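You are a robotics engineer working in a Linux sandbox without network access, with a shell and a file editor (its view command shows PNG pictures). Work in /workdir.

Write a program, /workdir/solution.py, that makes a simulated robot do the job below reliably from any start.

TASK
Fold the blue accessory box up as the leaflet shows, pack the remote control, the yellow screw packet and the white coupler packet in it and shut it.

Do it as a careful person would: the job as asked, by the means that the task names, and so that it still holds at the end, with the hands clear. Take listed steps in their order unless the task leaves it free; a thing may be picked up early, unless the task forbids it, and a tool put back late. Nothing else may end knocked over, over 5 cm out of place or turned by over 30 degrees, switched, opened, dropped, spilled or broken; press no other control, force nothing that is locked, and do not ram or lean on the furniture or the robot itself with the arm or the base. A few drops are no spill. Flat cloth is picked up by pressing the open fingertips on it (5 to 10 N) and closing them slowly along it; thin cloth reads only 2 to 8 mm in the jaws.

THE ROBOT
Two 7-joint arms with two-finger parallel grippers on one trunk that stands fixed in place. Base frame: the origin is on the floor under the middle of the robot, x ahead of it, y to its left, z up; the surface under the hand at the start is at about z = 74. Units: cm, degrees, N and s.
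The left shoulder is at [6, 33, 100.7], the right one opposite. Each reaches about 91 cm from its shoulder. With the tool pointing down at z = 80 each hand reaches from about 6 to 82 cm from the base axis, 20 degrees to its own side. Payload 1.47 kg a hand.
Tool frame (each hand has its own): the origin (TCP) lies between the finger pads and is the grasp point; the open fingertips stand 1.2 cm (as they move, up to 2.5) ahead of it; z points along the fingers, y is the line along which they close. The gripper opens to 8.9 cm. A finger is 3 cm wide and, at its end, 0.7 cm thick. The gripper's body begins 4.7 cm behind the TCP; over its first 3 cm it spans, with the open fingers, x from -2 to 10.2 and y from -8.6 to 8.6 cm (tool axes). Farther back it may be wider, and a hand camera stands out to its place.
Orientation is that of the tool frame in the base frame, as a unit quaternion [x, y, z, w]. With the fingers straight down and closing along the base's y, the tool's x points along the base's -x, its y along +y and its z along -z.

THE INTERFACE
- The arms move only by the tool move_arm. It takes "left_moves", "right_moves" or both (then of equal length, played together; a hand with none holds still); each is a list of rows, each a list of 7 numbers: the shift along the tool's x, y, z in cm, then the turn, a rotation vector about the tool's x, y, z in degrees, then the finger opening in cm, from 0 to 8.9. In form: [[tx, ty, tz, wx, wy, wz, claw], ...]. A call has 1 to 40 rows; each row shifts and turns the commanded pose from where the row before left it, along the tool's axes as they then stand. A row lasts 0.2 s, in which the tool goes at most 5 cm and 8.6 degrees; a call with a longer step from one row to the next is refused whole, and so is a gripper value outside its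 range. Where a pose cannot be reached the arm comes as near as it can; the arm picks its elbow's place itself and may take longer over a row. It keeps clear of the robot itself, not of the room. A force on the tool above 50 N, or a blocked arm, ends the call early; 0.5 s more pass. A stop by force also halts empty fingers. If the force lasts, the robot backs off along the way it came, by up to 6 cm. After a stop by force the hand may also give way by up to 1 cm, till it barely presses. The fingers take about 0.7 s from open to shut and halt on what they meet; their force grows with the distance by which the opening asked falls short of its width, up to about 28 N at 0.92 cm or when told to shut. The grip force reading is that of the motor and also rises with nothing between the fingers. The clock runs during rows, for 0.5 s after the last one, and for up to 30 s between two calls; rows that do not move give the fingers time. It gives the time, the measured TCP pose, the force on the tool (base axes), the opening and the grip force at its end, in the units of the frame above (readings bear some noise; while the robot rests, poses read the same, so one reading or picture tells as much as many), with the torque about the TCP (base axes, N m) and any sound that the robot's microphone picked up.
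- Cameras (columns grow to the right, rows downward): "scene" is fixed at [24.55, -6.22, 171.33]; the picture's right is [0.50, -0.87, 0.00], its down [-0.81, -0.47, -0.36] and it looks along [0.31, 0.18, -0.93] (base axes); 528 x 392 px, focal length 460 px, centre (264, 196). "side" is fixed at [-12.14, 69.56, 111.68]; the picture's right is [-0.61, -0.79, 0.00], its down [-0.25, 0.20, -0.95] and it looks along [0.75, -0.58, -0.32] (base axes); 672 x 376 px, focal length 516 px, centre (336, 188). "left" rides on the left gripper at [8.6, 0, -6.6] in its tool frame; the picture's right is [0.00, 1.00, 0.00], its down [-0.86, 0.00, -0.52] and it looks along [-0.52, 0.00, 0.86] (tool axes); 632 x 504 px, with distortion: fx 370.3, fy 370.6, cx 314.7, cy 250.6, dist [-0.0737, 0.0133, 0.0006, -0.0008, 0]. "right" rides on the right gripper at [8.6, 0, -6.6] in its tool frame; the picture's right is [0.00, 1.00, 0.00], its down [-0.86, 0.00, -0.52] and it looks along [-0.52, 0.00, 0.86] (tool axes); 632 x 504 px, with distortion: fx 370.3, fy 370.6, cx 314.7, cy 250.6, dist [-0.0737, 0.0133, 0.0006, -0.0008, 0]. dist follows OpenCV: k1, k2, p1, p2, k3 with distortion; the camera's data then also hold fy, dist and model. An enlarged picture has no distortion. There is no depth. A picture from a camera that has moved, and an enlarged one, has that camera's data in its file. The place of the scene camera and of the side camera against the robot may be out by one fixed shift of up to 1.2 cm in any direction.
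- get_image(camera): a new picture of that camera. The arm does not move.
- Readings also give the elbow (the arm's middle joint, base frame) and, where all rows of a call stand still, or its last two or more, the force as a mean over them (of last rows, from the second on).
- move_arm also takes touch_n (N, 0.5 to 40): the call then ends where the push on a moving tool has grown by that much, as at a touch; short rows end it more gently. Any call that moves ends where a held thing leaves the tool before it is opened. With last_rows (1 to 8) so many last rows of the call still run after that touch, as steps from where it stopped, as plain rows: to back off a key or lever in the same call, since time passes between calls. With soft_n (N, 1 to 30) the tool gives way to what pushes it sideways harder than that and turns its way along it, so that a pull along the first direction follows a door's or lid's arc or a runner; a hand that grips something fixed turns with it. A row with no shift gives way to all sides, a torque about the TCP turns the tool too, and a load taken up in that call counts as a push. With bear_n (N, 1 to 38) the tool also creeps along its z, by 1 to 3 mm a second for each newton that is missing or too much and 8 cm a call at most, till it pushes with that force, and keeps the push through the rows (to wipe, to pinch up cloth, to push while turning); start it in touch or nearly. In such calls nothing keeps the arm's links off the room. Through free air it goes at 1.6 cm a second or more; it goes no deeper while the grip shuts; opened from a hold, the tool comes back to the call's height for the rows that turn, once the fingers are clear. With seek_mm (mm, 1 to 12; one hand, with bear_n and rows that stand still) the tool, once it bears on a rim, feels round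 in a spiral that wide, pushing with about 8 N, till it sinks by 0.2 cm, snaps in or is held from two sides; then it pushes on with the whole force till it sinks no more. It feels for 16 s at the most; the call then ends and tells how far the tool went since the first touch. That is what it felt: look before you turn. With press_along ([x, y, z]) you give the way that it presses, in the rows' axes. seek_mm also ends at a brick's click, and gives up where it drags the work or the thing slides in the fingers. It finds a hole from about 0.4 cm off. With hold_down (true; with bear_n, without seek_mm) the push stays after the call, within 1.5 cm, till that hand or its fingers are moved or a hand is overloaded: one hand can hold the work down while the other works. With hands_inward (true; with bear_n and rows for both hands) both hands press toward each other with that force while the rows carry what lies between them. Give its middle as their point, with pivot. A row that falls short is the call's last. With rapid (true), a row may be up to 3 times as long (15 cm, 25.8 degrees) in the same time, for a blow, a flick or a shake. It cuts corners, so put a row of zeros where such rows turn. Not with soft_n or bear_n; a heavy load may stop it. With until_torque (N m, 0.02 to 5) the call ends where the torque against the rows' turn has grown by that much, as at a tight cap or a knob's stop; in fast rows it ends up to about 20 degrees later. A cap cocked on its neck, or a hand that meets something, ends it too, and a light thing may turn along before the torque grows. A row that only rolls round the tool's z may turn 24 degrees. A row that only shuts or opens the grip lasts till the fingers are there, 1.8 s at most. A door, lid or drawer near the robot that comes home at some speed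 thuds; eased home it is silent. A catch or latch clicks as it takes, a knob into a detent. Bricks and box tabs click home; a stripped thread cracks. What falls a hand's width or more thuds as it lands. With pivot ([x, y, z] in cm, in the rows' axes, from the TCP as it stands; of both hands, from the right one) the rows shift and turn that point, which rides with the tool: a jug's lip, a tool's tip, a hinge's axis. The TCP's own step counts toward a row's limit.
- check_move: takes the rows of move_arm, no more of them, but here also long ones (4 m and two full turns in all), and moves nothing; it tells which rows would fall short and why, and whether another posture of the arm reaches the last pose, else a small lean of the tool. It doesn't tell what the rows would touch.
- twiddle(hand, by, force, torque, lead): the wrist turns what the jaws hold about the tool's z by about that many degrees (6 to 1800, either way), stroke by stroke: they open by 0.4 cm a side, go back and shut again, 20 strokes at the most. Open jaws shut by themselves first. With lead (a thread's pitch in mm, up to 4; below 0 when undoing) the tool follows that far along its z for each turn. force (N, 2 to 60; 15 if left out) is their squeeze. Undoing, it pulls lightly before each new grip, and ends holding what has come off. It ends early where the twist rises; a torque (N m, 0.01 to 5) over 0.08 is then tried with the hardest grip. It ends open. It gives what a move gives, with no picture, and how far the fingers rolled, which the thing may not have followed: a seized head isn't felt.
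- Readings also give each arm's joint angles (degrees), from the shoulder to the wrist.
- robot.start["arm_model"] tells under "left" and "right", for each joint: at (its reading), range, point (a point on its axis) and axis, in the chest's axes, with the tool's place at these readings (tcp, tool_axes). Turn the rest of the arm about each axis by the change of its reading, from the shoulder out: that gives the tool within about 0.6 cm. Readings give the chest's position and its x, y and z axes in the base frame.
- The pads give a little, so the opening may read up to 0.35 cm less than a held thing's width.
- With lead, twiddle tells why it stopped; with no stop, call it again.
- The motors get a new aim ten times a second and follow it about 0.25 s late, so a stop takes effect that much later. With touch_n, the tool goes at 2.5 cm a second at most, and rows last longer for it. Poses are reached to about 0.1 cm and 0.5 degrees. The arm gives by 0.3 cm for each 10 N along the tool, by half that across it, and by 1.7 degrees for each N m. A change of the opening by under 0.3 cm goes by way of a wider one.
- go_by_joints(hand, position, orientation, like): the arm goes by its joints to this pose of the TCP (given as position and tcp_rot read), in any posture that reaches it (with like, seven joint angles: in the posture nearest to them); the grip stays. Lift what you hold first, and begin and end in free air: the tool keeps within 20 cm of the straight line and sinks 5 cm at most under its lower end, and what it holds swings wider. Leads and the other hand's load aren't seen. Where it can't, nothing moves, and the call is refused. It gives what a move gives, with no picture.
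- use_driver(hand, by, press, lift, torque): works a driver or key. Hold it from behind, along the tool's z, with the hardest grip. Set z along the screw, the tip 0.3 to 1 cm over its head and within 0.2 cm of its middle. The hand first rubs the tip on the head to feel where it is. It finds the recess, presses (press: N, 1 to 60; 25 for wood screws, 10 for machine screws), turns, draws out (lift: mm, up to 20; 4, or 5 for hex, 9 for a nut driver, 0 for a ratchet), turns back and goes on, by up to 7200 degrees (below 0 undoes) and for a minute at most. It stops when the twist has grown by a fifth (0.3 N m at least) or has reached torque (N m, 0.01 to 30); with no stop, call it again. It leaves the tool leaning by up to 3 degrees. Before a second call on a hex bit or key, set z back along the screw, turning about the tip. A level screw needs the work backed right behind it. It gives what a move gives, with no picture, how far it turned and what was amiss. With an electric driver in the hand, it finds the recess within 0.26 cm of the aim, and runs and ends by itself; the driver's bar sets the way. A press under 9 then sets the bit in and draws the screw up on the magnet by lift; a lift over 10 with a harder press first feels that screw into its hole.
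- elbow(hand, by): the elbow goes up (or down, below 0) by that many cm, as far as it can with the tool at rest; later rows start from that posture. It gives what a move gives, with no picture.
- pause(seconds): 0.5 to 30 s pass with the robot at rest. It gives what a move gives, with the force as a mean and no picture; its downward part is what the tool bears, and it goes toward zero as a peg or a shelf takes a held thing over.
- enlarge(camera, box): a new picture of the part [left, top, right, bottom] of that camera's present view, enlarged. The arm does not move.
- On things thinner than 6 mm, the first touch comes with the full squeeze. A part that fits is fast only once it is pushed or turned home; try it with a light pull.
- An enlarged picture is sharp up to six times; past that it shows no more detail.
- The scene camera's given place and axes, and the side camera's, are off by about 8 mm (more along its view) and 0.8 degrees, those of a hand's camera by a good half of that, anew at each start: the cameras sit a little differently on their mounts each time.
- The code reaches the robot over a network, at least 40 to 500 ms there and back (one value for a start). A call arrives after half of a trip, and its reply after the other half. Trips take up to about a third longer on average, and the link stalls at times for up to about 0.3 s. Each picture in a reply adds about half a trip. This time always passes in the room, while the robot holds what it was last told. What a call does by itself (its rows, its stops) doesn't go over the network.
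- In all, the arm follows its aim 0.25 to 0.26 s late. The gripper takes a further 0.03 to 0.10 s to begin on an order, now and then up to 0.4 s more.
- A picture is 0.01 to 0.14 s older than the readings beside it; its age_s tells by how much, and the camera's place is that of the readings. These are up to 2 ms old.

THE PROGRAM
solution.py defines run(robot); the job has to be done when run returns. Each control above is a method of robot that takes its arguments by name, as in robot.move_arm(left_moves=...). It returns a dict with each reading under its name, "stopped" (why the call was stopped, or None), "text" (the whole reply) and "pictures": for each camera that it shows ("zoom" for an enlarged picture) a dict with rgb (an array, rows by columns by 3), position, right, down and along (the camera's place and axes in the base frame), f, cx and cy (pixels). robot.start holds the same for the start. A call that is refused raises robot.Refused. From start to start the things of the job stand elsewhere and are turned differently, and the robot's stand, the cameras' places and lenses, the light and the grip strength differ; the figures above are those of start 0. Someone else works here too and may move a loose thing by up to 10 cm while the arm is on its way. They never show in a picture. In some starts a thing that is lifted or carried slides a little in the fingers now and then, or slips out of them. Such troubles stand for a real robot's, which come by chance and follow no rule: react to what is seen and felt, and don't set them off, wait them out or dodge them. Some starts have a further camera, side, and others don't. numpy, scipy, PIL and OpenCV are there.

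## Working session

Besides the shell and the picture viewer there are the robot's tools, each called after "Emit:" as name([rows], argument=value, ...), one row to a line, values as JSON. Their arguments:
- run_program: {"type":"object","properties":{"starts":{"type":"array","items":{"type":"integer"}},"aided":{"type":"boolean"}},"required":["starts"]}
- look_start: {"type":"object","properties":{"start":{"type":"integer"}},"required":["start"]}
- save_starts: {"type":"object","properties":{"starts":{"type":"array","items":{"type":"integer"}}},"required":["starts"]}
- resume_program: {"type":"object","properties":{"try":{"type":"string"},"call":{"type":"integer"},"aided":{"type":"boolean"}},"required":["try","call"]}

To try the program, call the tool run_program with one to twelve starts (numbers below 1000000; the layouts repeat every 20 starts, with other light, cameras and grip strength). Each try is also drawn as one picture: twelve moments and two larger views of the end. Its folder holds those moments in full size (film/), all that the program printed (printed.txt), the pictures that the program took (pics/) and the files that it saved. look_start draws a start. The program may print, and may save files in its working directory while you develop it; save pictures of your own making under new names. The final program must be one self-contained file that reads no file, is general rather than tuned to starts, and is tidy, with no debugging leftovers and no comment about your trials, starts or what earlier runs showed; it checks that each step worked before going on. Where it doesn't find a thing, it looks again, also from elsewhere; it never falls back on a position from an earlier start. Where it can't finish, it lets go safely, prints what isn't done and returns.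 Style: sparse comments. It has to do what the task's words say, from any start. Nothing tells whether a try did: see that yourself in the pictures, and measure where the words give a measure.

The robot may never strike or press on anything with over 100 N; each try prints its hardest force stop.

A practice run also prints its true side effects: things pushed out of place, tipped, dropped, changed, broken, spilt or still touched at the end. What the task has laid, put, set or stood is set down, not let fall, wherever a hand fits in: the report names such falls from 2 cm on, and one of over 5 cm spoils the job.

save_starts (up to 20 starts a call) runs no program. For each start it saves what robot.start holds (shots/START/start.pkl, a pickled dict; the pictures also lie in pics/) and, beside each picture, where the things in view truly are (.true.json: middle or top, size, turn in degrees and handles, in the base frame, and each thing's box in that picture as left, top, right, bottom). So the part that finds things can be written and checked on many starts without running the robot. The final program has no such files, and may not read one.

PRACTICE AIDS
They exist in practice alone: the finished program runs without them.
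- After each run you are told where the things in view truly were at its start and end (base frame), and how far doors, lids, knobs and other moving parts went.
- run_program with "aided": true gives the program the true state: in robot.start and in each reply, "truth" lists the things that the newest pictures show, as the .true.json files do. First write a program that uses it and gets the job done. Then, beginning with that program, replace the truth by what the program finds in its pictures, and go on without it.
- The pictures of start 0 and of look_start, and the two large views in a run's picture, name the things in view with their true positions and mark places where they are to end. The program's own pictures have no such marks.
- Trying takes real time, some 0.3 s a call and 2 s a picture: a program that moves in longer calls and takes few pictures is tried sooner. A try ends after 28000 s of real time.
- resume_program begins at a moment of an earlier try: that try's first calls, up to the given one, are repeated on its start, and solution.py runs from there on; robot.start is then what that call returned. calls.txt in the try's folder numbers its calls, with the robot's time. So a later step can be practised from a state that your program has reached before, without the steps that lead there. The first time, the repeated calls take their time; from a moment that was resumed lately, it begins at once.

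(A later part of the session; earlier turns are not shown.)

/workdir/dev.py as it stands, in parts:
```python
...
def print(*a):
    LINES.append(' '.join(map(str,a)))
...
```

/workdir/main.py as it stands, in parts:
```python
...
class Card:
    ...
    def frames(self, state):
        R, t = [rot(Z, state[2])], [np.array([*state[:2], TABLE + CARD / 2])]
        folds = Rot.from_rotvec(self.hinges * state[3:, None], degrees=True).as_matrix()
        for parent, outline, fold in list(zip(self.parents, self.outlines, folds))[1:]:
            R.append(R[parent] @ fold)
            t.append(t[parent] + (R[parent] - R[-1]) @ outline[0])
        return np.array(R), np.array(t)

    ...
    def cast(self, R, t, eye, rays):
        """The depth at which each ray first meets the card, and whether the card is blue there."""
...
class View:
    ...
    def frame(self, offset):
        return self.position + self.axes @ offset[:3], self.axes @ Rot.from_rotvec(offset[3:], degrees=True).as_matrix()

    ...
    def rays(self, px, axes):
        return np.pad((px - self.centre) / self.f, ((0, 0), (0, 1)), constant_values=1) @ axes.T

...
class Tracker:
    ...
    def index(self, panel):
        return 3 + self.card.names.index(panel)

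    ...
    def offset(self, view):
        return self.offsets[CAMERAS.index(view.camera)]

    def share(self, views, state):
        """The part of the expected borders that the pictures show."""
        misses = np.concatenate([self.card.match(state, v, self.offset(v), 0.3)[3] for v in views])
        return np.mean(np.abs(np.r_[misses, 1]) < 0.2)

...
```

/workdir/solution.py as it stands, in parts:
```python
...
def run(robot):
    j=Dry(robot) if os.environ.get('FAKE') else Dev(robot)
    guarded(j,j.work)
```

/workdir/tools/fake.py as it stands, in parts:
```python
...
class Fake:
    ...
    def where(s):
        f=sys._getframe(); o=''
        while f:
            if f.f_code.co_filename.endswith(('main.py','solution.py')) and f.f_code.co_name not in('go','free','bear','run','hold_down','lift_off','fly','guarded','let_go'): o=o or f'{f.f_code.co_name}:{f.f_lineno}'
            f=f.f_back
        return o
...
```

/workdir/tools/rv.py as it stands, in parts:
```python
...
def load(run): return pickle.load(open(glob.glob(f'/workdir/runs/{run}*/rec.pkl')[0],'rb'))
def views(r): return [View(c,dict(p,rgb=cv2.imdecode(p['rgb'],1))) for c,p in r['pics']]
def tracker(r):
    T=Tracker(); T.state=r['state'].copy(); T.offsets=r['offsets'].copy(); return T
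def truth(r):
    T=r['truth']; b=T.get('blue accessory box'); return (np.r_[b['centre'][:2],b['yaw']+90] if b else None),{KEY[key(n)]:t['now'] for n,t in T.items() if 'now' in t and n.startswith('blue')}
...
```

```bash
cd /workdir; sed -n 381,760p p3.py
```

```text
    def lock_side(self, s):
        """Rolls the side wall's inner half over the ears and squeezes the tabs home. Ends holding the wall."""
        def squeeze(gap, z=1.05):
            return at_side(s, 0.15 - gap, z, 0, gap)

        over = (2.5, 12, 30, 0, FINGER), (0, 12.6, 30, 2, FINGER), (-2.6, 11.7, 30, 5, FINGER), (-4, 9.8, 26, 7, FINGER / 2), (-4.2, 8, 20, 7)
        self.go({s: [at_side(s, *p) for p in over]}, step=0.6)
        self.go({s: [at_side(s, -4.3, 6.8, 14, 5.6), at_side(s, -4.2, 5.2, 6, 4.6)]}, step=0.3)
        self.note('roll 120', s)
        self.clicks = 0
        self.go({s: [squeeze(3.6, 3.6), squeeze(3.5, 2), squeeze(3.3)]}, step=0.25, rest=2)
        for _ in range(3):
            self.go({s: [squeeze(2), squeeze(0.85)]}, step=0.25, rest=3)
            self.note('squeezed', s)
            if not self.clicks:
                self.go({s: moved(squeeze(0.85), dz=-0.9)}, step=0.15, rest=3, touch_n=30)
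                self.note('pressed', s)
            self.free({s: moved(self.at(s), z=1.8, gap=0)})
            grip = self.at(s)
            if not self.clicks:
                self.go({s: moved(grip, gap=3)}, rest=4)
                self.note('relaxed', s)
            if self.clicks:
                self.go({s: grip}, rest=3)
                for panel, angle in {'outer': 90, 'rim': 85, 'inner': 95, 'front ear': 90, 'back ear': 90}.items():
                    self.locked.append(f'{HAND[s]} {panel}')
                    self.seen[self.locked[-1]] = angle
                return
        raise GiveUp(f'the {HAND[s]} wall did not lock')

    def left_side(self):
        self.hands_off(1)
        self.ears(1)
        for _ in range(5):
            self.hands_off(-1)
            self.ears(-1)
            self.pinch_ears()
            self.park(1)
            if self.upright() and self.raise_side(1):
                return self.lock_side(1)
        raise GiveUp('the front and back walls could not be kept upright')

    def right_side(self, y):
        grip = self.at(1)
        self.let_go(-1, 3)
        self.park(-1)
        for _ in range(4):
            self.carry(1, self.origin[0], y, 0)
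            if self.look(1) < 1.2 and self.opening(1) > 0.5 and self.raise_side(-1):
                return self.lock_side(-1)
            self.hands_off(1)
            self.free({1: [moved(grip, z=14, gap=3.5), moved(grip, z=9, gap=3.5)]})
            self.go({1: moved(grip, gap=3.5)}, touch_n=12)
            self.go({1: moved(self.at(1), gap=0)}, rest=3)
        raise GiveUp('the right wall could not be raised')

    def berth(self, names):
        """How far left the box has to stand to leave the right hand room over these goods."""
        return max([0] + [y + 23 for x, y, _, _ in map(self.goods.get, set(names) & set(self.goods)) if x < self.origin[0] + 26])

    def build(self):
        start = self.seen.state[:3].copy()
        self.spot_goods(GOODS)
        self.walls(start)
        self.left_side()
        self.right_side(min(27, max(self.origin[1], start[1] + 1.5, self.berth(GOODS))))
        self.let_go(-1, 3)
        self.park(-1)
        self.let_go(1, 3)
        self.park(1)
        self.look(check=['back'])

    def shift_box(self, y):
        self.bring(self.origin[0], y, 0)
        self.let_go(1)
        self.park(1)
        self.look()

    def inside(self, point):
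        return (abs(self.local(point[:3])[:2]) < [HALF_U, HALF_V]).all()

    def grip_for(self, name):
        centre, width = self.local(self.goods[name][:3]), GOODS[name][1]
        az = (self.goods[name][3] - self.seen.state[2] + 50) % 180 - 50
        away = (centre - self.local([*SHOULDER, TABLE]))[:2]
        along, across = np.array([cos(az), sin(az)]), np.array([-sin(az), cos(az)])
        bank = np.clip(2.2 * (np.linalg.norm(away - 12 * along) - 67), 0, 15) * np.sign(away @ across)
        room = 2
        if self.inside(self.goods[name]):
            centre[0], bank, room = min(centre[0], 0.4), 0, 1.2
        hold = (0.7 if 'remote' in name else 0.35) + 1.5 * sin(25)
        return pose(centre + (hold + width / 2 * sin(abs(bank))) * Z, az, -25 * along - bank * across, width + room), hold

    def route(self, goal):
        """The right hand's way to a place, round the lid's wing if that stands between."""
        ends = [moved(self.at(-1), z=14), moved(goal, z=14)]
        via = [moved(q, dv=min(0, -26 - q[1])) if q[0] > 4 else pose([-3, -26, 14], 0, (-25, 0), q[6]) for q in ends]
        return ends[:1] + via * int((ends[0][0] > 4) != (goal[0] > 4)) + ends[1:] + [goal]

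    def search_for(self, name):
        self.park(-1)
        self.spot_goods([name])
        for spot in ((60, 2), (60, -20), (42, -8), (74, -10)):
            if name not in self.goods:
                self.free({-1: peek(self.local([*spot, TABLE]), 0, (-20, 0), 34)}, step=4.5)
                place = self.seen.find(self.view('right'), name, spot, 18, [TABLE + 1, TABLE])
                self.goods.update({} if place is None else {name: place})
        if name not in self.goods:
            raise GiveUp(f'the {name} was not found')

    def pick(self, name):
        """Returns the height of the fingertips over the gripped thing's underside, and which way round it lies."""
        width = GOODS[name][1]
        for _ in range(4):
            if name not in self.goods:
                self.search_for(name)
            if min(self.berth([name]), 37) > self.origin[1] + 2 and not self.inside(self.goods[name]):
                self.park(-1)
                self.shift_box(min(self.berth([name]), 37))
            self.free({-1: self.route(moved(self.grip_for(name)[0], z=10.5, gap=8.9))}, step=4.5)
            view, before = self.view('right'), self.goods.pop(name)
            place = self.seen.find(view, name, before, 13, sorted({before[2], TABLE + 1, TABLE})[::-1])
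            self.note('found', [view], (name, place))
            if place is not None:
                self.goods[name] = place
            if place is not None and np.linalg.norm((place - before)[:2]) < 2.5:
                grip, hold = self.grip_for(name)
                self.free({-1: moved(grip, z=9)})
                early = 0 if self.go({-1: [moved(grip, dz=2.5), grip]}, step=0.5, touch_n=12) else self.at(-1)[2] + 0.15 - grip[2]
                if early < 0.9:
                    grip = moved(grip, dz=early)
                    self.go({-1: moved(grip, gap=width - 1)}, rest=3)
                    self.note('gripped', -1)
                    if self.holds(width):
                        return hold + early, 180 * round((place[3] - self.seen.state[2] - grip[3]) / 180)
                    self.free({-1: grip})
        return None

    def slid(self, view, name, hold, flip):
        """How far along the box's depth the held thing's middle lies from the fingertips."""
        tip, az = self.at(-1)[:3] - hold * Z, self.seen.state[2] + flip
        starts = [self.origin + self.axes @ (tip + du * X) for du in np.arange(-3, 3.1, 1.2)]
        floors = starts[0][2] + np.array([-0.3, 0.1])
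        place = np.array(max(self.seen.settle(view, name, *p, az, floors, 0.6, 3) for p in starts)[1:])
        self.note('held', [view], (name, place, starts[0]))
        return self.local(place[:3])[0] - tip[0]

    def fetch(self, name):
        """Carries the held thing over the box, which is first brought back into reach if it was moved aside."""
        over, back = pose([-0.65, 0, 13], 0, (-25, 0), self.gap[-1]), self.origin[1] - 27
        if back > 1 and self.go({-1: self.route(moved(over, dv=-26 - back))}, holding=True):
            self.shift_box(27)
        return self.go({-1: self.route(over)}, holding=True)

    def lower(self, name, s):
        """Takes one of the goods down to the box's floor, along its depth and close to the back wall."""
        width, held = GOODS[name][1], self.pick(name)
        if not (held and self.fetch(name)):
            return False
        spot = pose([0.35 if s else 0.6, 2.4 * s, CARD + held[0]], 0, (-25, 0), width - 1)
        for attempt in range(4):
            if not (self.holds(width) and self.go({-1: moved(spot, du=-0.5, z=10.5)}, holding=True)):
                return False
            view = self.view('right')
            self.look(views=[view])
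            goal = moved(spot, du=np.clip(-self.slid(view, name, *held), -3, 1.5) + 0.3 * attempt)
            self.go({-1: moved(goal, z=10)}, holding=True)
            self.go({-1: [moved(goal, dz=0.5), moved(goal, du=0.3 * (s == 0), dz=0.3), moved(goal, du=0.3 * (s == 0), dz=-0.4)]},
                    step=0.4, touch_n=6, holding=True)
            self.note('down', -1)
            if self.at(-1)[2] < spot[2] + 3.8:
                return self.holds(width)
        raise GiveUp(f'the {name} does not go into the box')

    def release(self, name, s):
        """Packets on the floor are pushed aside to make room in the middle."""
        width, q = GOODS[name][1], self.at(-1)
        loose = moved(q, dz=0.1, gap=width + 0.6)
        self.free({-1: [loose, moved(loose, dz=2.7)]}, step=1)
        if s and q[2] < 2.6:
            start = pose([0.35, q[1] - s * (width / 2 + FINGER + 0.6), 1.4], 0, (-25, 0))
            end = pose([0.35, s * (7.7 - width - FINGER), 1.4], 0, (-25, 0))
            self.free({-1: moved(start, z=4)}, step=1.5)
            self.go({-1: start}, step=0.5, touch_n=6)
            if self.at(-1)[2] < 1.8:
                self.free({-1: [end, moved(end, dv=-0.5 * s)]}, step=1.5)

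    def holds(self, width):
        return abs(self.opening(-1) - width) < 0.6

    def packed(self, name):
        """Looks for one of the goods in the box."""
        self.free({-1: self.route(pose([-3, -2, 13], 0, (-25, 0), 8.9))})
        view = self.view('right')
        place = self.seen.find(view, name, self.origin, 9, [TABLE + CARD, TABLE + CARD + 1.6])
        self.note('stowed', [view], (name, place))
        self.goods.pop(name, None)
        if place is not None and self.inside(place):
            self.goods[name] = place
        return name in self.goods

    def pack(self):
        self.spot_goods(GOODS)
        for name, s in zip(GOODS, (1, -1, 0)):
            for attempt in range(5):
                if self.lower(name, s):
                    self.release(name, s)
                    break
                # What has slipped into the box is laid down anew if the fingers fit round it.
                if self.packed(name):
                    grip = self.grip_for(name)[0]
                    if attempt > 1 or abs(grip[1]) > 3.3 or abs(grip[3]) > 20:
                        break
            else:
                raise GiveUp(f'the {name} did not get into the box')
            self.park(-1)

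    def lid_hinge(self, stand):
        return np.array([HALF_U + BACK_H * cos(stand), 0, 0.15 + BACK_H * sin(stand)])

    def flap(self, s, stand):
        up = X * cos(stand) + Z * sin(stand)
        crease = self.lid_hinge(stand) + LID * up
        grip = turned(pose(crease + [0, s * 4.5, 4.2], 180 + 270 * s, (0, s * 63)), crease, Y, 90 - stand)
        rest = max(0, self.seen['flap'])
        start = turned(grip, crease, -Y, rest)
        self.free({s: [drawn_back(start, 14, 6), moved(start, gap=6)]})
        self.go({s: start}, rest=3)
        self.note('flap held', s)
        self.go({s: [turned(grip, crease, -Y, a) for a in range(10, 111, 10) if a > rest]}, rest=2)
        self.go({s: [turned(grip, crease, -Y, a) for a in range(100, 59, -10)]})
        self.free({s: [moved(self.at(s), gap=3), drawn_back(self.at(s), 14, 3)]})
        self.seen['flap'] = 57

    def wing(self, s, stand):
        """Pushes a wing round and squeezes it towards the lid, so far that it springs back to square."""
        crease = self.lid_hinge(stand) + 7 * (X * cos(stand) + Z * sin(stand)) + s * 8.7 * Y
        az, lean = 180 + 90 * s, (0, s * 65)
        x = tool_axes(az, lean)[:, 0]

        def push(a, room=None, off=0.0):
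            out = X * cos(a) + s * Y * sin(a)
            p = crease + 4.3 * (s * Y * cos(a) - X * sin(a)) + (0.15 + off) * out
            p += (FINGER * max(0, cos(a)) * X + 1.5 * abs(x[1]) * s * Y)
            gap = 0 if room is None else crease[0] + 0.15 + room - p[0]
            return pose(p + gap / 2 * X, az, lean, gap)

        first = np.clip(self.seen[HAND[s] + ' wing'] - 15, 0, 60)
        self.free({s: [drawn_back(push(first, off=2), 10), push(first, off=2)]})
        self.go({s: [push(a) for a in np.linspace(first, 90, 7)]}, step=1.2)
        self.go({s: [push(90, 1.2), push(105, 1.2), push(120, 1), push(135, 0.5), push(150, 0), push(165, 0)]}, step=0.7, rest=5)
        self.note('wing over', s)
        self.free({s: [push(135, 0.5), push(110, 1.2), push(90, 1.2), drawn_back(push(90, 1.2), 10)]}, step=2)
        self.seen[HAND[s] + ' wing'] = 88

    def shut(self, s, stand, bend):
        """One finger takes the lid down, the other curls the flap in behind the front wall."""
        hinge = self.lid_hinge(stand) + s * 2 * Y

        def ray(a):
            return Z * cos(a) - X * sin(a)

        def claw(tilt, bend, d, room=0.0):
            lean, corner = 0.35 * max(tilt, 0), hinge + LID * ray(tilt)
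            front = corner + d * ray(tilt + bend) + 0.15 * ray(tilt + bend - 90)
            back = corner + 0.15 * ray(tilt - 90)
            back = back + ray(tilt) * ((front - back) @ ray(lean)) / cos(tilt - lean) + room * X
            return pose((front + back) / 2, 180 + 90 * s, (-lean, 0), np.linalg.norm(back - front))

        def press(tilt, lean, gap=7.5):
            return pose(hinge + 6.9 * ray(tilt) + 0.15 * ray(tilt - 90), 180 + 90 * s, (-lean, 0), gap, X, gap / 2)

        stop = pose([HALF_U + 1.75, -7 * s, 5.6], mirror(360, -s), (8, -40 * s))
        self.free({-s: [moved(stop, du=2, dv=-16 * s, z=20), moved(stop, du=2, dv=-10 * s, z=10), moved(stop, du=2), stop]})
        self.note('backed', -s)
        tilt = min(self.seen['lid'] + 1.6 * (self.seen['back'] - stand) - 0.8, 46)
        start = claw(tilt, 100, 4.3, 1.5)
        self.free({s: [moved(start, dv=12 * s, dz=11), moved(start, dz=11), moved(start, dz=6)]})
        caught = self.go({s: [start, claw(tilt, 112, 4.8, 1), claw(tilt, 112, 5.3)]}, step=1, rest=1) and self.last[HAND[s] + '_finger_force'] < 6
        self.note('caught', s)
        if caught:
            for tilts in ((5, 13, 20, 26, 32, 38, 44), (50, 55), (59, 62), (66, 72)):
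                path = [claw(a, np.interp(a, [20, 45, 62, 72], [112, bend, bend, 110]), np.interp(a, [58, 70], [5.3, 3.8])) for a in tilts if a > tilt]
                self.go({s: path or self.at(s)}, step=0.8)
                self.note('lid', s)
            for p in (press(71, 8, 5.9), press(72, 8), press(78, 16), press(84, 24), press(90, 24)):
                self.go({s: p}, step=0.6, rest=1)
                self.note('lid down', s)
        loose = moved(self.at(s), du=-0.3 * caught, dz=2, gap=7.5)
        self.free({s: [loose, moved(loose, du=-0.5, z=max(20, loose[2] + 7))], -s: [moved(stop, du=1.5), moved(stop, du=2, dv=-10 * s, z=14)]})

    def press_lid(self, s):
        """Presses the tucked lid level with the rims and feels whether it stays there."""
        spot = pose([-3.8, 0, 7.45], mirror(360, s))
        self.free({s: [moved(self.at(s), z=16), moved(spot, z=16), moved(spot, z=11)]})
        for _ in range(4):
            self.go({s: moved(spot, dz=0.4)}, step=0.2, rest=2, touch_n=3)
            self.note('lid felt', s)
            if self.at(s, True)[2] < 8 and self.force(s)[2] < 2:
                break
            self.go({s: spot}, step=0.2, rest=2, touch_n=22)
            self.reach_height(s, spot[2], 25)
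            self.note('lid pressed', s)
            self.free({s: moved(spot, z=10)})
        else:
            raise GiveUp('the lid does not stay down')
        self.park(s)

    def crease_lid(self):
        """Folds the flap and the wings, while the other hand steadies the box by its front wall."""
        for _ in range(3):
            for s in (-1, 1):
                flap, wing = s < 0 and self.seen['flap'] < 48, self.seen[HAND[s] + ' wing'] < 84
                if flap or wing:
                    self.pinch_front(-s)
                    if self.origin[1] > 16.5 and s < 0:
                        self.bring(self.origin[0], 15, -2)
                    if flap:
                        self.flap(s, self.seen['back'] - 1)
                    if wing:
                        self.wing(s, self.seen['back'] - 1)
                    self.park(s)
                    self.let_go(-s)
                    self.park(-s)
                    self.inspect(s, 'flap', HAND[s] + ' wing')
                    self.park(s)
            if self.seen['flap'] > 48 and min(self.seen['left wing'], self.seen['right wing']) > 84:
                return
        raise GiveUp('the flap and the wings did not stay folded')

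    def close(self):
        self.look()
        for _ in range(3):
            self.crease_lid()
            self.shut(-1, 90, 120)
            self.park(-1)
            self.park(1)
            self.inspect(-1, guesses=[{'lid': a, 'flap': 96} for a in (82, 68)] + [{'lid': a, 'flap': 64} for a in (0, 15, 30, 45, 60)])
            if self.seen['lid'] > 60 and self.seen['flap'] > 84:
                break
            self.park(-1)
        else:
            raise GiveUp('the lid did not shut')
        self.press_lid(-1)
        self.seen.set({'lid': 87, 'flap': 92, 'left wing': 89, 'right wing': 89})
        self.look(check=['left wing', 'right wing'])
        if min(self.seen[panel] for panel in ('lid', 'left wing', 'right wing')) < 45:
            raise GiveUp('the lid or one of its wings stayed out')

    def withdraw(self):
        """Puts down what the hands hold and takes them clear."""
        for s in HAND:
            with suppress(self.robot.Refused):
                self.sync(s)
                q = self.at(s)
                if self.opening(s) > max(self.gap[s] + 0.5, 3):
                    if q[2] > 9:
                        self.go({s: [moved(q, z=14), pose([-3, -26, 14], 0, (-25, 0), q[6])]}, holding=True)
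                    self.go({s: moved(self.at(s), z=0.5)}, step=0.5, touch_n=6, holding=True)
                q = moved(self.at(s), gap=max(self.opening(s) + 1, 3) if self.opening(s) > 0.08 else 0)
                q[6] = min(q[6], 8.9)
                self.free({s: [q, drawn_back(q, 12)]}, step=1.5)
                self.park(s)


def run(robot):
    job = Job(robot)
    steps = [('finding the box', job.survey), ('folding the box', job.build), ('packing the goods', job.pack), ('shutting the lid', job.close)]
    for i, (_, step) in enumerate(steps):
        try:
            step()
        except (GiveUp, robot.Refused) as trouble:
            job.withdraw()
            print(f'Stopped: {trouble}. Not done: {", ".join(name for name, _ in steps[i:])}.')
            return
    print('The box is folded, packed and shut.')
```

```bash
cd /workdir; cat tools/rv.py; cat tools/dry.sh; tail -25 runs/052_start24/dbg.txt; echo; tail -22 runs/052_start33/dbg.txt
```

```text
# replay recorded looks offline: rv.py RUN [n ...] draws overlays to /tmp/m.png
import sys,glob,pickle,time; sys.path.insert(0,'/workdir')
from dev import *; from builtins import print
def load(run): return pickle.load(open(glob.glob(f'/workdir/runs/{run}*/rec.pkl')[0],'rb'))
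def views(r): return [View(c,dict(p,rgb=cv2.imdecode(p['rgb'],1))) for c,p in r['pics']]
def tracker(r):
    T=Tracker(); T.state=r['state'].copy(); T.offsets=r['offsets'].copy(); return T
def truth(r):
    T=r['truth']; b=T.get('blue accessory box'); return (np.r_[b['centre'][:2],b['yaw']+90] if b else None),{KEY[key(n)]:t['now'] for n,t in T.items() if 'now' in t and n.startswith('blue')}
def draw(T,v,k=1):
    im=cv2.resize(np.uint8(np.clip(v.rgb[...,::-1],0,255)),None,fx=k,fy=k,interpolation=cv2.INTER_CUBIC); o=T.offset(v)
    px,d=v.project(T.card.points(T.state),o)
    for p in px[d>5]:
        if abs(p).max()<5000: cv2.circle(im,tuple(np.int32(((p+.5)*k-.5)*16)),4,(255,0,255),-1,cv2.LINE_AA,4)
    i,n,q,m=T.card.match(T.state,v,o,0.3)
    for p,e in zip(px[i],m[np.isfinite(m)]): cv2.circle(im,tuple(np.int32(((p+.5)*k-.5)*16)),20,(0,255,0) if abs(e)<.08 else (0,255,255) if abs(e)<.16 else (0,0,255),-1,cv2.LINE_AA,4)
    return im
def sheet(ims,cols=3,w=600,h=480,f='/tmp/m.png'):
    o=[]
    for i in ims:
        k=min(w/i.shape[1],h/i.shape[0]); i=cv2.resize(i,None,fx=k,fy=k,interpolation=cv2.INTER_AREA)[:h,:w]; o.append(np.pad(i,((0,h-i.shape[0]),(0,w-i.shape[1]),(0,0))))
    o+=[o[0]*0]*(-len(o)%cols); cv2.imwrite(f,np.vstack([np.hstack(o[i:i+cols]) for i in range(0,len(o),cols)]))
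if __name__=='__main__':
    R=load(sys.argv[1]); ims=[]
    for r in R:
        if str(r['n']) in sys.argv[2:]:
            for v in views(r):
                im=draw(tracker(r),v) if not os.environ.get('RAW') else np.uint8(v.rgb[...,::-1]).copy(); cv2.putText(im,f"{r['n']} {v.camera}",(5,20),0,0.7,(0,255,255),2); ims.append(im)
    sheet(ims,int(os.environ.get('COLS',3)))
export OMP_NUM_THREADS=1 OPENBLAS_NUM_THREADS=1; J6=${J6:--99} python3 /workdir/tools/fake.py "$@" 2>&1 | grep -v '^[1-9][0-9]* t[0-9]* $' | cut -c1-${W:-220}
[260] down: r[1.  0.2 2.5] F[ 0. -0.  1.] g4.01 25N 
[264] look: [40.  16.7  1.1] sh[1.] e[-0.04 -0.02  0.08]
[267] look: [40.  16.7  1.1] sh[0.8 0.6] e[-0.04 -0.03  0.13]
[269] pinched: l[-6.2  3.   3.3] F[0. 0. 0.] g0.29 25N fw=89
[278] flap held: r[ 7.4 -4.4 23.5] F[-0. -0.  1.] g0.30 25N 
[284] wing over: r[ 6.5 -5.2 14.4] F[-1. -1.  0.] g1.40 1N rlw=166 l=-4 tf=55 box[-0.1  0.1  1. ]
[294] look: [40.  15.1 -1.6] sh[0.7 0.7 0.9] e[0.1  0.   0.37] tf=55.0/55 rlw=89.4/88
[299] look: [40.  15.2 -1.6] sh[0.6 0.8] e[0.15 0.06 0.41]
[301] pinched: r[-6.3 -2.9  3.6] F[-1.  0.  3.] g0.28 25N 
[307] wing over: l[ 5.8  5.3 14.5] F[1. 2. 0.] g1.31 2N llw=165
[317] look: [40.2 14.9 -1.4] sh[0.7 0.7 0. ] e[ 0.03 -0.06  0.6 ] tf=54.8/55 llw=88.9/89
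[320] backed: l[8.1 6.9 5.7] F[ 0. -1. -0.] g0.00  box[-0.   0.1 -0.6]
[322] caught: r[ 4.2 -1.9 17.7] F[-1.  2.  4.] g5.17 0N tf=112 l=8 box[-0.  -0.  -0.6]
[323] lid: r[-0.9 -1.9 11.8] F[-0.  1.  5.] g5.50 3N tf=123 l=39 bw=91 box[-0.  -0.  -0.6]
[324] lid: r[-1.4 -1.9 10. ] F[-2. -1.  5.] g6.04 3N l=51 box[ 0.1 -0.  -0.6]
[325] lid: r[-1.6 -1.9  9.4] F[2. 2. 4.] g5.90 4N l=58 box[ 0.1 -0.  -0.6]
[326] lid: r[-2.6 -1.9  8.5] F[2. 1. 4.] g5.63 4N l=66 box[-0.6  0.1 -0.6]
[327] lid down: r[-3.1 -1.9  9.4] F[-1. -2.  4.] g6.04 4N tf=107 box[-0.7  0.1  0.4]
[328] lid down: r[-3.9 -2.   9.2] F[1. 2. 2.] g7.57 1N  box[-0.7 -0.  -0.6]
[329] lid down: r[-4.  -2.   7.8] F[1. 1. 2.] g7.57 1N tf=101 l=76 box[-0.8 -0.  -0.6]
[330] lid down: r[-4.1 -2.1  6.7] F[1. 1. 3.] g7.57 2N tf=97 l=82 box[-0.9 -0.1 -0.6]
[331] lid down: r[-4.1 -2.1  5.9] F[1. 2. 3.] g7.57 1N l=90 tf=90 box[-0.9 -0.1 -0.6]
[340] look: [39.4 14.8 -1.3] sh[0.6 0.6 0.7] e[0.09 0.02 0.73] l=26.4/90! tf=62.9/90!
GIVEUP the front wall could not be gripped
t 794.7 real 1801

[193] look: [42.3 13.7  0.2] sh[0.9 0.8] e[ 0.02 -0.02  0.22]
[195] rolled: l[-2.3  9.9  1. ] F[-1.  1.  6.] g0.94 27N r[ -2.3 -22.7   4.1] F[ 0. -0. -0.] g0.00 
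[196] side 60: l[-2.   9.4  1. ] F[-2.  2.  8.] g0.94 27N r[ -2.3 -16.5  10.5] F[ 0.  0. -1.] g0.00 riw=6 rwt=6 row=58
[199] look: [42.5 13.7  0.5] sh[0.8 0.5 0.8] e[0.   0.18 0.49] bw=86.8/nan row=61.4/59
[201] roll 120: r[-2.3 -7.9  5.5] F[-2. -1.  3.] g4.67 1N rwt=99 riw=20 row=88 rbe=89
   >> 202 stopped in row 13 (right hand): the held thing left the tool
   >> 203 stopped in row 6 (right hand): the held thing left the tool
[205] squeezed: r[-2.3 -9.4  1.5] F[0. 2. 3.] g1.09 6N riw=109 rwt=69
[206] pressed: r[-2.2 -9.4  1.2] F[-2. -2. 13.] g1.09 6N 
[208] relaxed: r[-2.3 -9.5  1.9] F[ 0. -0. -0.] g3.06 0N riw=102 rwt=78
[209] squeezed: r[-2.4 -9.5  1.6] F[-1. -1.  0.] g0.94 14N 
   >> 210 heard: click, click
[210] pressed: r[-2.3 -9.4  1.4] F[-5. -7. 15.] g0.94 14N rwt=80
[219] look: [42.6 13.8  1.1] sh[0.9] e[0.01 0.05 0.07] bw=86.9/nan
[220] goods: yel e[0.2 0.2 0.  0.5] whi e[0.3 0.2 0.  0.5] rem e[0.2 0.3 0.  0.5]
[222] found: yel e[0.1 0.1 0.  0.5]
[225] gripped: r[ 22.6 -35.    2.1] F[0. 0. 0.] g4.65 26N 
   >> 226 stopped in row 9 (right hand): the held thing left the tool
[228] stowed: yel NONE[ 65.1 -20.7  75.   -2. ] tilt90
[231] goods: yel NONE[ 65.1 -20.7  75.   -2. ] tilt90
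GIVEUP the yellow screw packet was not found
t 548.5 real 1340
```

```bash
cd /workdir; python tools/rv.py 052_start24 340; cat > /tmp/t1.py <<'E'
import sys; sys.path.insert(0,'/workdir/tools')
from rv import *
import glob
from multiprocessing import Pool
def one(run):
    out=[]
    try: R=pickle.load(open(run+'/rec.pkl','rb'))
    except Exception: return out
    for r in R:
        if r['tag']=='look' and list(r['extra'])==['lid','flap']:
            P,A=truth(r); T=tracker(r)
            out.append((run[-11:],r['n'],round(T['lid']),round(T['flap']),A.get('lid'),A.get('flap'),A.get('back')))
    return out
for o in Pool(4).map(one,sorted(glob.glob('/workdir/runs/04[5-9]*')+glob.glob('/workdir/runs/05*'))):
    for x in o: print(x)
E
python /tmp/t1.py; nproc
```

```text
('/048_start0', 295, 84, 96, 83.2, 94.6, 90.9)
('048_start18', 339, 41, 67, 55.2, -7.2, 87.9)
('/048_start7', 297, 83, 98, 83.2, 94.4, 90.9)
('/048_start9', 325, 84, 93, 83.5, 95.7, 91.0)
('/049_start1', 288, 75, 101, 72.2, 100.5, 91.0)
('049_start10', 317, 83, 96, 82.2, 95.3, 91.0)
('049_start11', 293, 75, 93, 61.9, 106.9, 91.0)
('049_start13', 338, 83, 96, 81.7, 95.3, 91.0)
('/049_start8', 301, 82, 97, 80.5, 96.1, 91.0)
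('051_start17', 330, 88, 97, 87.7, 91.9, 91.0)
('051_start19', 332, 81, 95, 90.8, 88.9, 91.0)
('051_start22', 340, 87, 96, 86.1, 92.9, 91.0)
('051_start25', 323, 83, 99, 83.7, 95.6, 91.0)
('051_start27', 335, 87, 94, 87.4, 91.9, 91.0)
('/051_start3', 355, 87, 96, 86.7, 92.7, 91.0)
('051_start32', 343, 85, 98, 84.6, 94.7, 91.0)
('051_start34', 375, 88, 90, 87.4, 92.2, 91.0)
('052_start20', 403, 87, 97, 86.7, 92.8, 91.0)
('052_start21', 347, 87, 92, 86.0, 93.5, 91.0)
('052_start24', 340, 26, 63, 89.5, 90.2, 91.0)
('052_start26', 420, 89, 96, 87.7, 91.8, 91.0)
('052_start28', 406, 85, 96, 84.3, 95.0, 91.0)
('052_start29', 365, 84, 96, 84.2, 95.1, 91.0)
('052_start30', 341, 86, 97, 85.8, 93.7, 91.0)
('052_start34', 359, 87, 92, 85.9, 93.6, 91.0)
('052_start35', 344, 86, 98, 85.8, 93.7, 91.0)
('052_start36', 354, 88, 96, 88.4, 91.2, 91.0)
('052_start38', 347, 87, 97, 86.7, 92.9, 91.0)
2
```

View /tmp/m.png

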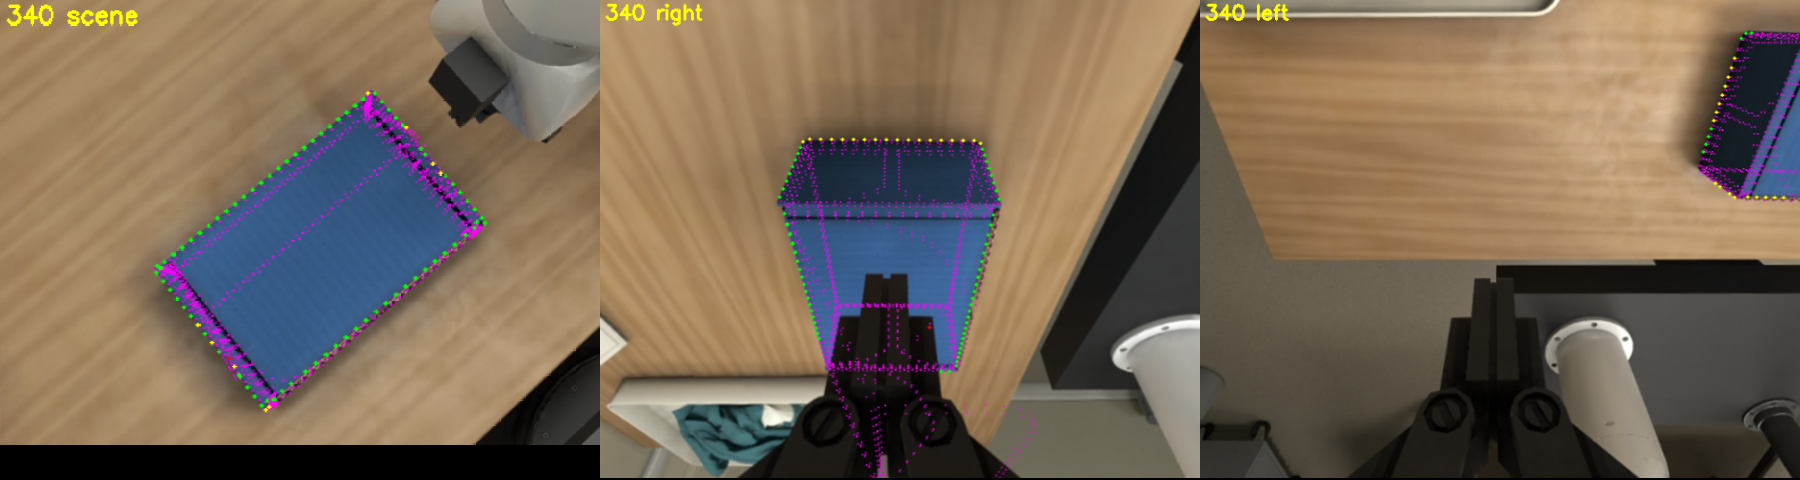

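```bash
cd /workdir; cat > /tmp/t2.py <<'E'
import sys; sys.path.insert(0,'/workdir/tools')
from rv import *
import glob
from multiprocessing import Pool
def area(T,V,state):
    o=[]
    for v in V:
        eye,axes=v.frame(T.offset(v))
        px=np.stack(np.meshgrid(np.arange(3,v.size[0],6),np.arange(3,v.size[1],6)),-1).reshape(-1,2)
        d,b=T.card.cast(*T.card.frames(state),eye,v.rays(px,axes))
        pred=np.isfinite(d); obs=v.blue[px[:,1],px[:,0]]>0; dark=v.rgb[px[:,1],px[:,0]].max(1)<50
        o.append(((pred&obs).sum(),(pred&~obs&~dark).sum(),(obs&~pred).sum()))
    return np.array(o)
def one(a):
    run,n=a
    r=[r for r in load(run) if r['n']==n][-1]
    P,A=truth(r); T=tracker(r); V=views(r); before=r['prior']
    spread=np.r_[1.5,1.5,3,np.where(before[3:],8,2)]
    spread[[T.index(f'{h} {p}') for h in('left','right') for p in('outer','rim','inner','front ear','back ear')]]=0
    s=f"{run} {n} true {A.get('lid')} {A.get('flap')}\n"
    for g in [{'lid':a,'flap':96} for a in(82,68)]+[{'lid':a,'flap':64} for a in(0,15,30,45,60)]:
        T.state=before.copy(); T.set(g); sh=T.fit(V,spread,2); o=area(T,V,T.state)
        s+=f"   {g['lid']:3d} -> {T['lid']:5.0f} {T['flap']:4.0f} share {T.share(V,T.state):.2f} {np.round(sh,2)} wrong {o[:,1]} extra {o[:,2]} of {o[:,0]}\n"
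    return s
for s in Pool(2).map(one,[('052_start24',340),('048_start18',339),('049_start11',293),('051_start19',332),('052_start36',354),('049_start1/',288)][:5]): print(s)
E
OMP_NUM_THREADS=1 python /tmp/t2.py
```

```text
052_start24 340 true 89.5 90.2
    82 ->    82   96 share 0.63 [0.67 0.6  0.59] wrong [47 62 19] extra [0 0 0] of [1050 1038  372]
    68 ->    67   99 share 0.63 [0.65 0.61 0.6 ] wrong [ 69 102  22] extra [0 0 0] of [1050 1038  372]
     0 ->     1   64 share 0.45 [0.34 0.52 0.76] wrong [187 436  13] extra [0 0 0] of [1050 1038  372]
    15 ->    21   64 share 0.59 [0.6  0.54 0.68] wrong [50 75 13] extra [0 0 0] of [1050 1038  372]
    30 ->    26   63 share 0.68 [0.74 0.59 0.73] wrong [ 50 143  13] extra [0 0 0] of [1050 1038  372]
    45 ->    43   64 share 0.59 [0.54 0.6  0.74] wrong [227 287  13] extra [0 0 0] of [1050 1038  372]
    60 ->    56   64 share 0.60 [0.55 0.61 0.66] wrong [310 304  27] extra [0 0 0] of [1050 1038  372]

048_start18 339 true 55.2 -7.2
    82 ->    72   93 share 0.55 [0.51 0.6  0.45] wrong [42 61 13] extra [10  3  0] of [1161  926  401]
    68 ->    63   99 share 0.47 [0.64 0.3  0.51] wrong [ 72 135  26] extra [7 1 0] of [1164  928  401]
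     0 ->     7   64 share 0.24 [0.3  0.08 0.56] wrong [103 671  24] extra [13  5  0] of [1158  924  401]
    15 ->    21   64 share 0.29 [0.37 0.21 0.15] wrong [101 485  35] extra [3 0 0] of [1168  929  401]
    30 ->    41   66 share 0.57 [0.68 0.47 0.45] wrong [46 97  1] extra [7 0 0] of [1164  929  401]
    45 ->    41   67 share 0.58 [0.7  0.37 0.79] wrong [ 48 104   0] extra [8 0 0] of [1163  929  401]
    60 ->    55   62 share 0.53 [0.55 0.44 0.86] wrong [191 209   0] extra [7 0 0] of [1164  929  401]

049_start11 293 true 61.9 106.9
    82 ->    75   97 share 0.69 [0.74 0.62 0.67] wrong [ 9 65  6] extra [197   4   0] of [1348 1047  277]
    68 ->    74   96 share 0.67 [0.72 0.64 0.55] wrong [10 71  5] extra [197   3   0] of [1348 1048  277]
     0 ->     1   66 share 0.45 [0.67 0.18 0.52] wrong [ 13 453   6] extra [152  42   0] of [1393 1009  277]
    15 ->     6   66 share 0.39 [0.56 0.16 0.59] wrong [ 13 475   6] extra [151  41   0] of [1394 1010  277]
    30 ->    32   64 share 0.43 [0.47 0.38 0.56] wrong [227 214   6] extra [181  34   0] of [1364 1017  277]
    45 ->    50   64 share 0.48 [0.49 0.46 0.52] wrong [218 283   6] extra [194  15   0] of [1351 1036  277]
    60 ->    62   64 share 0.45 [0.47 0.4  0.59] wrong [210 252   6] extra [196   2   0] of [1349 1049  277]

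051_start19 332 true 90.8 88.9
    82 ->    81   95 share 0.68 [0.67 0.62 0.84] wrong [42 73 11] extra [0 4 0] of [1453 1013  358]
    68 ->    67  100 share 0.59 [0.51 0.62 0.87] wrong [ 69 122  10] extra [0 3 0] of [1453 1014  358]
     0 ->     0   64 share 0.44 [0.32 0.5  0.93] wrong [236 390   8] extra [0 3 0] of [1453 1014  358]
    15 ->    18   65 share 0.56 [0.5  0.57 0.93] wrong [62 73  8] extra [0 5 0] of [1453 1012  358]
    30 ->    26   67 share 0.64 [0.61 0.62 0.93] wrong [ 56 154   8] extra [0 3 0] of [1453 1014  358]
    45 ->    26   68 share 0.64 [0.61 0.61 0.93] wrong [ 55 154   8] extra [0 3 0] of [1453 1014  358]
    60 ->    57   64 share 0.59 [0.55 0.56 0.79] wrong [403 297  15] extra [0 4 0] of [1453 1013  358]

052_start36 354 true 88.4 91.2
    82 ->    88   96 share 0.64 [0.4  0.87 0.84] wrong [394  25   7] extra [6 1 0] of [ 656 1068  475]
    68 ->    71   97 share 0.47 [0.25 0.62 0.8 ] wrong [416  81  20] extra [5 1 0] of [ 657 1068  475]
     0 ->    -8   64 share 0.32 [0.14 0.47 0.83] wrong [803 764   7] extra [5 1 0] of [ 657 1068  475]
    15 ->    22   64 share 0.42 [0.24 0.57 0.88] wrong [505  65   7] extra [3 1 0] of [ 659 1068  475]
    30 ->    28   66 share 0.49 [0.32 0.6  0.84] wrong [491 142   7] extra [1 1 0] of [ 661 1068  475]
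    45 ->    31   64 share 0.45 [0.19 0.62 0.83] wrong [490 182   7] extra [0 1 0] of [ 662 1068  475]
    60 ->    65   64 share 0.44 [0.22 0.56 0.65] wrong [648 240  50] extra [4 1 0] of [ 658 1068  475]
```

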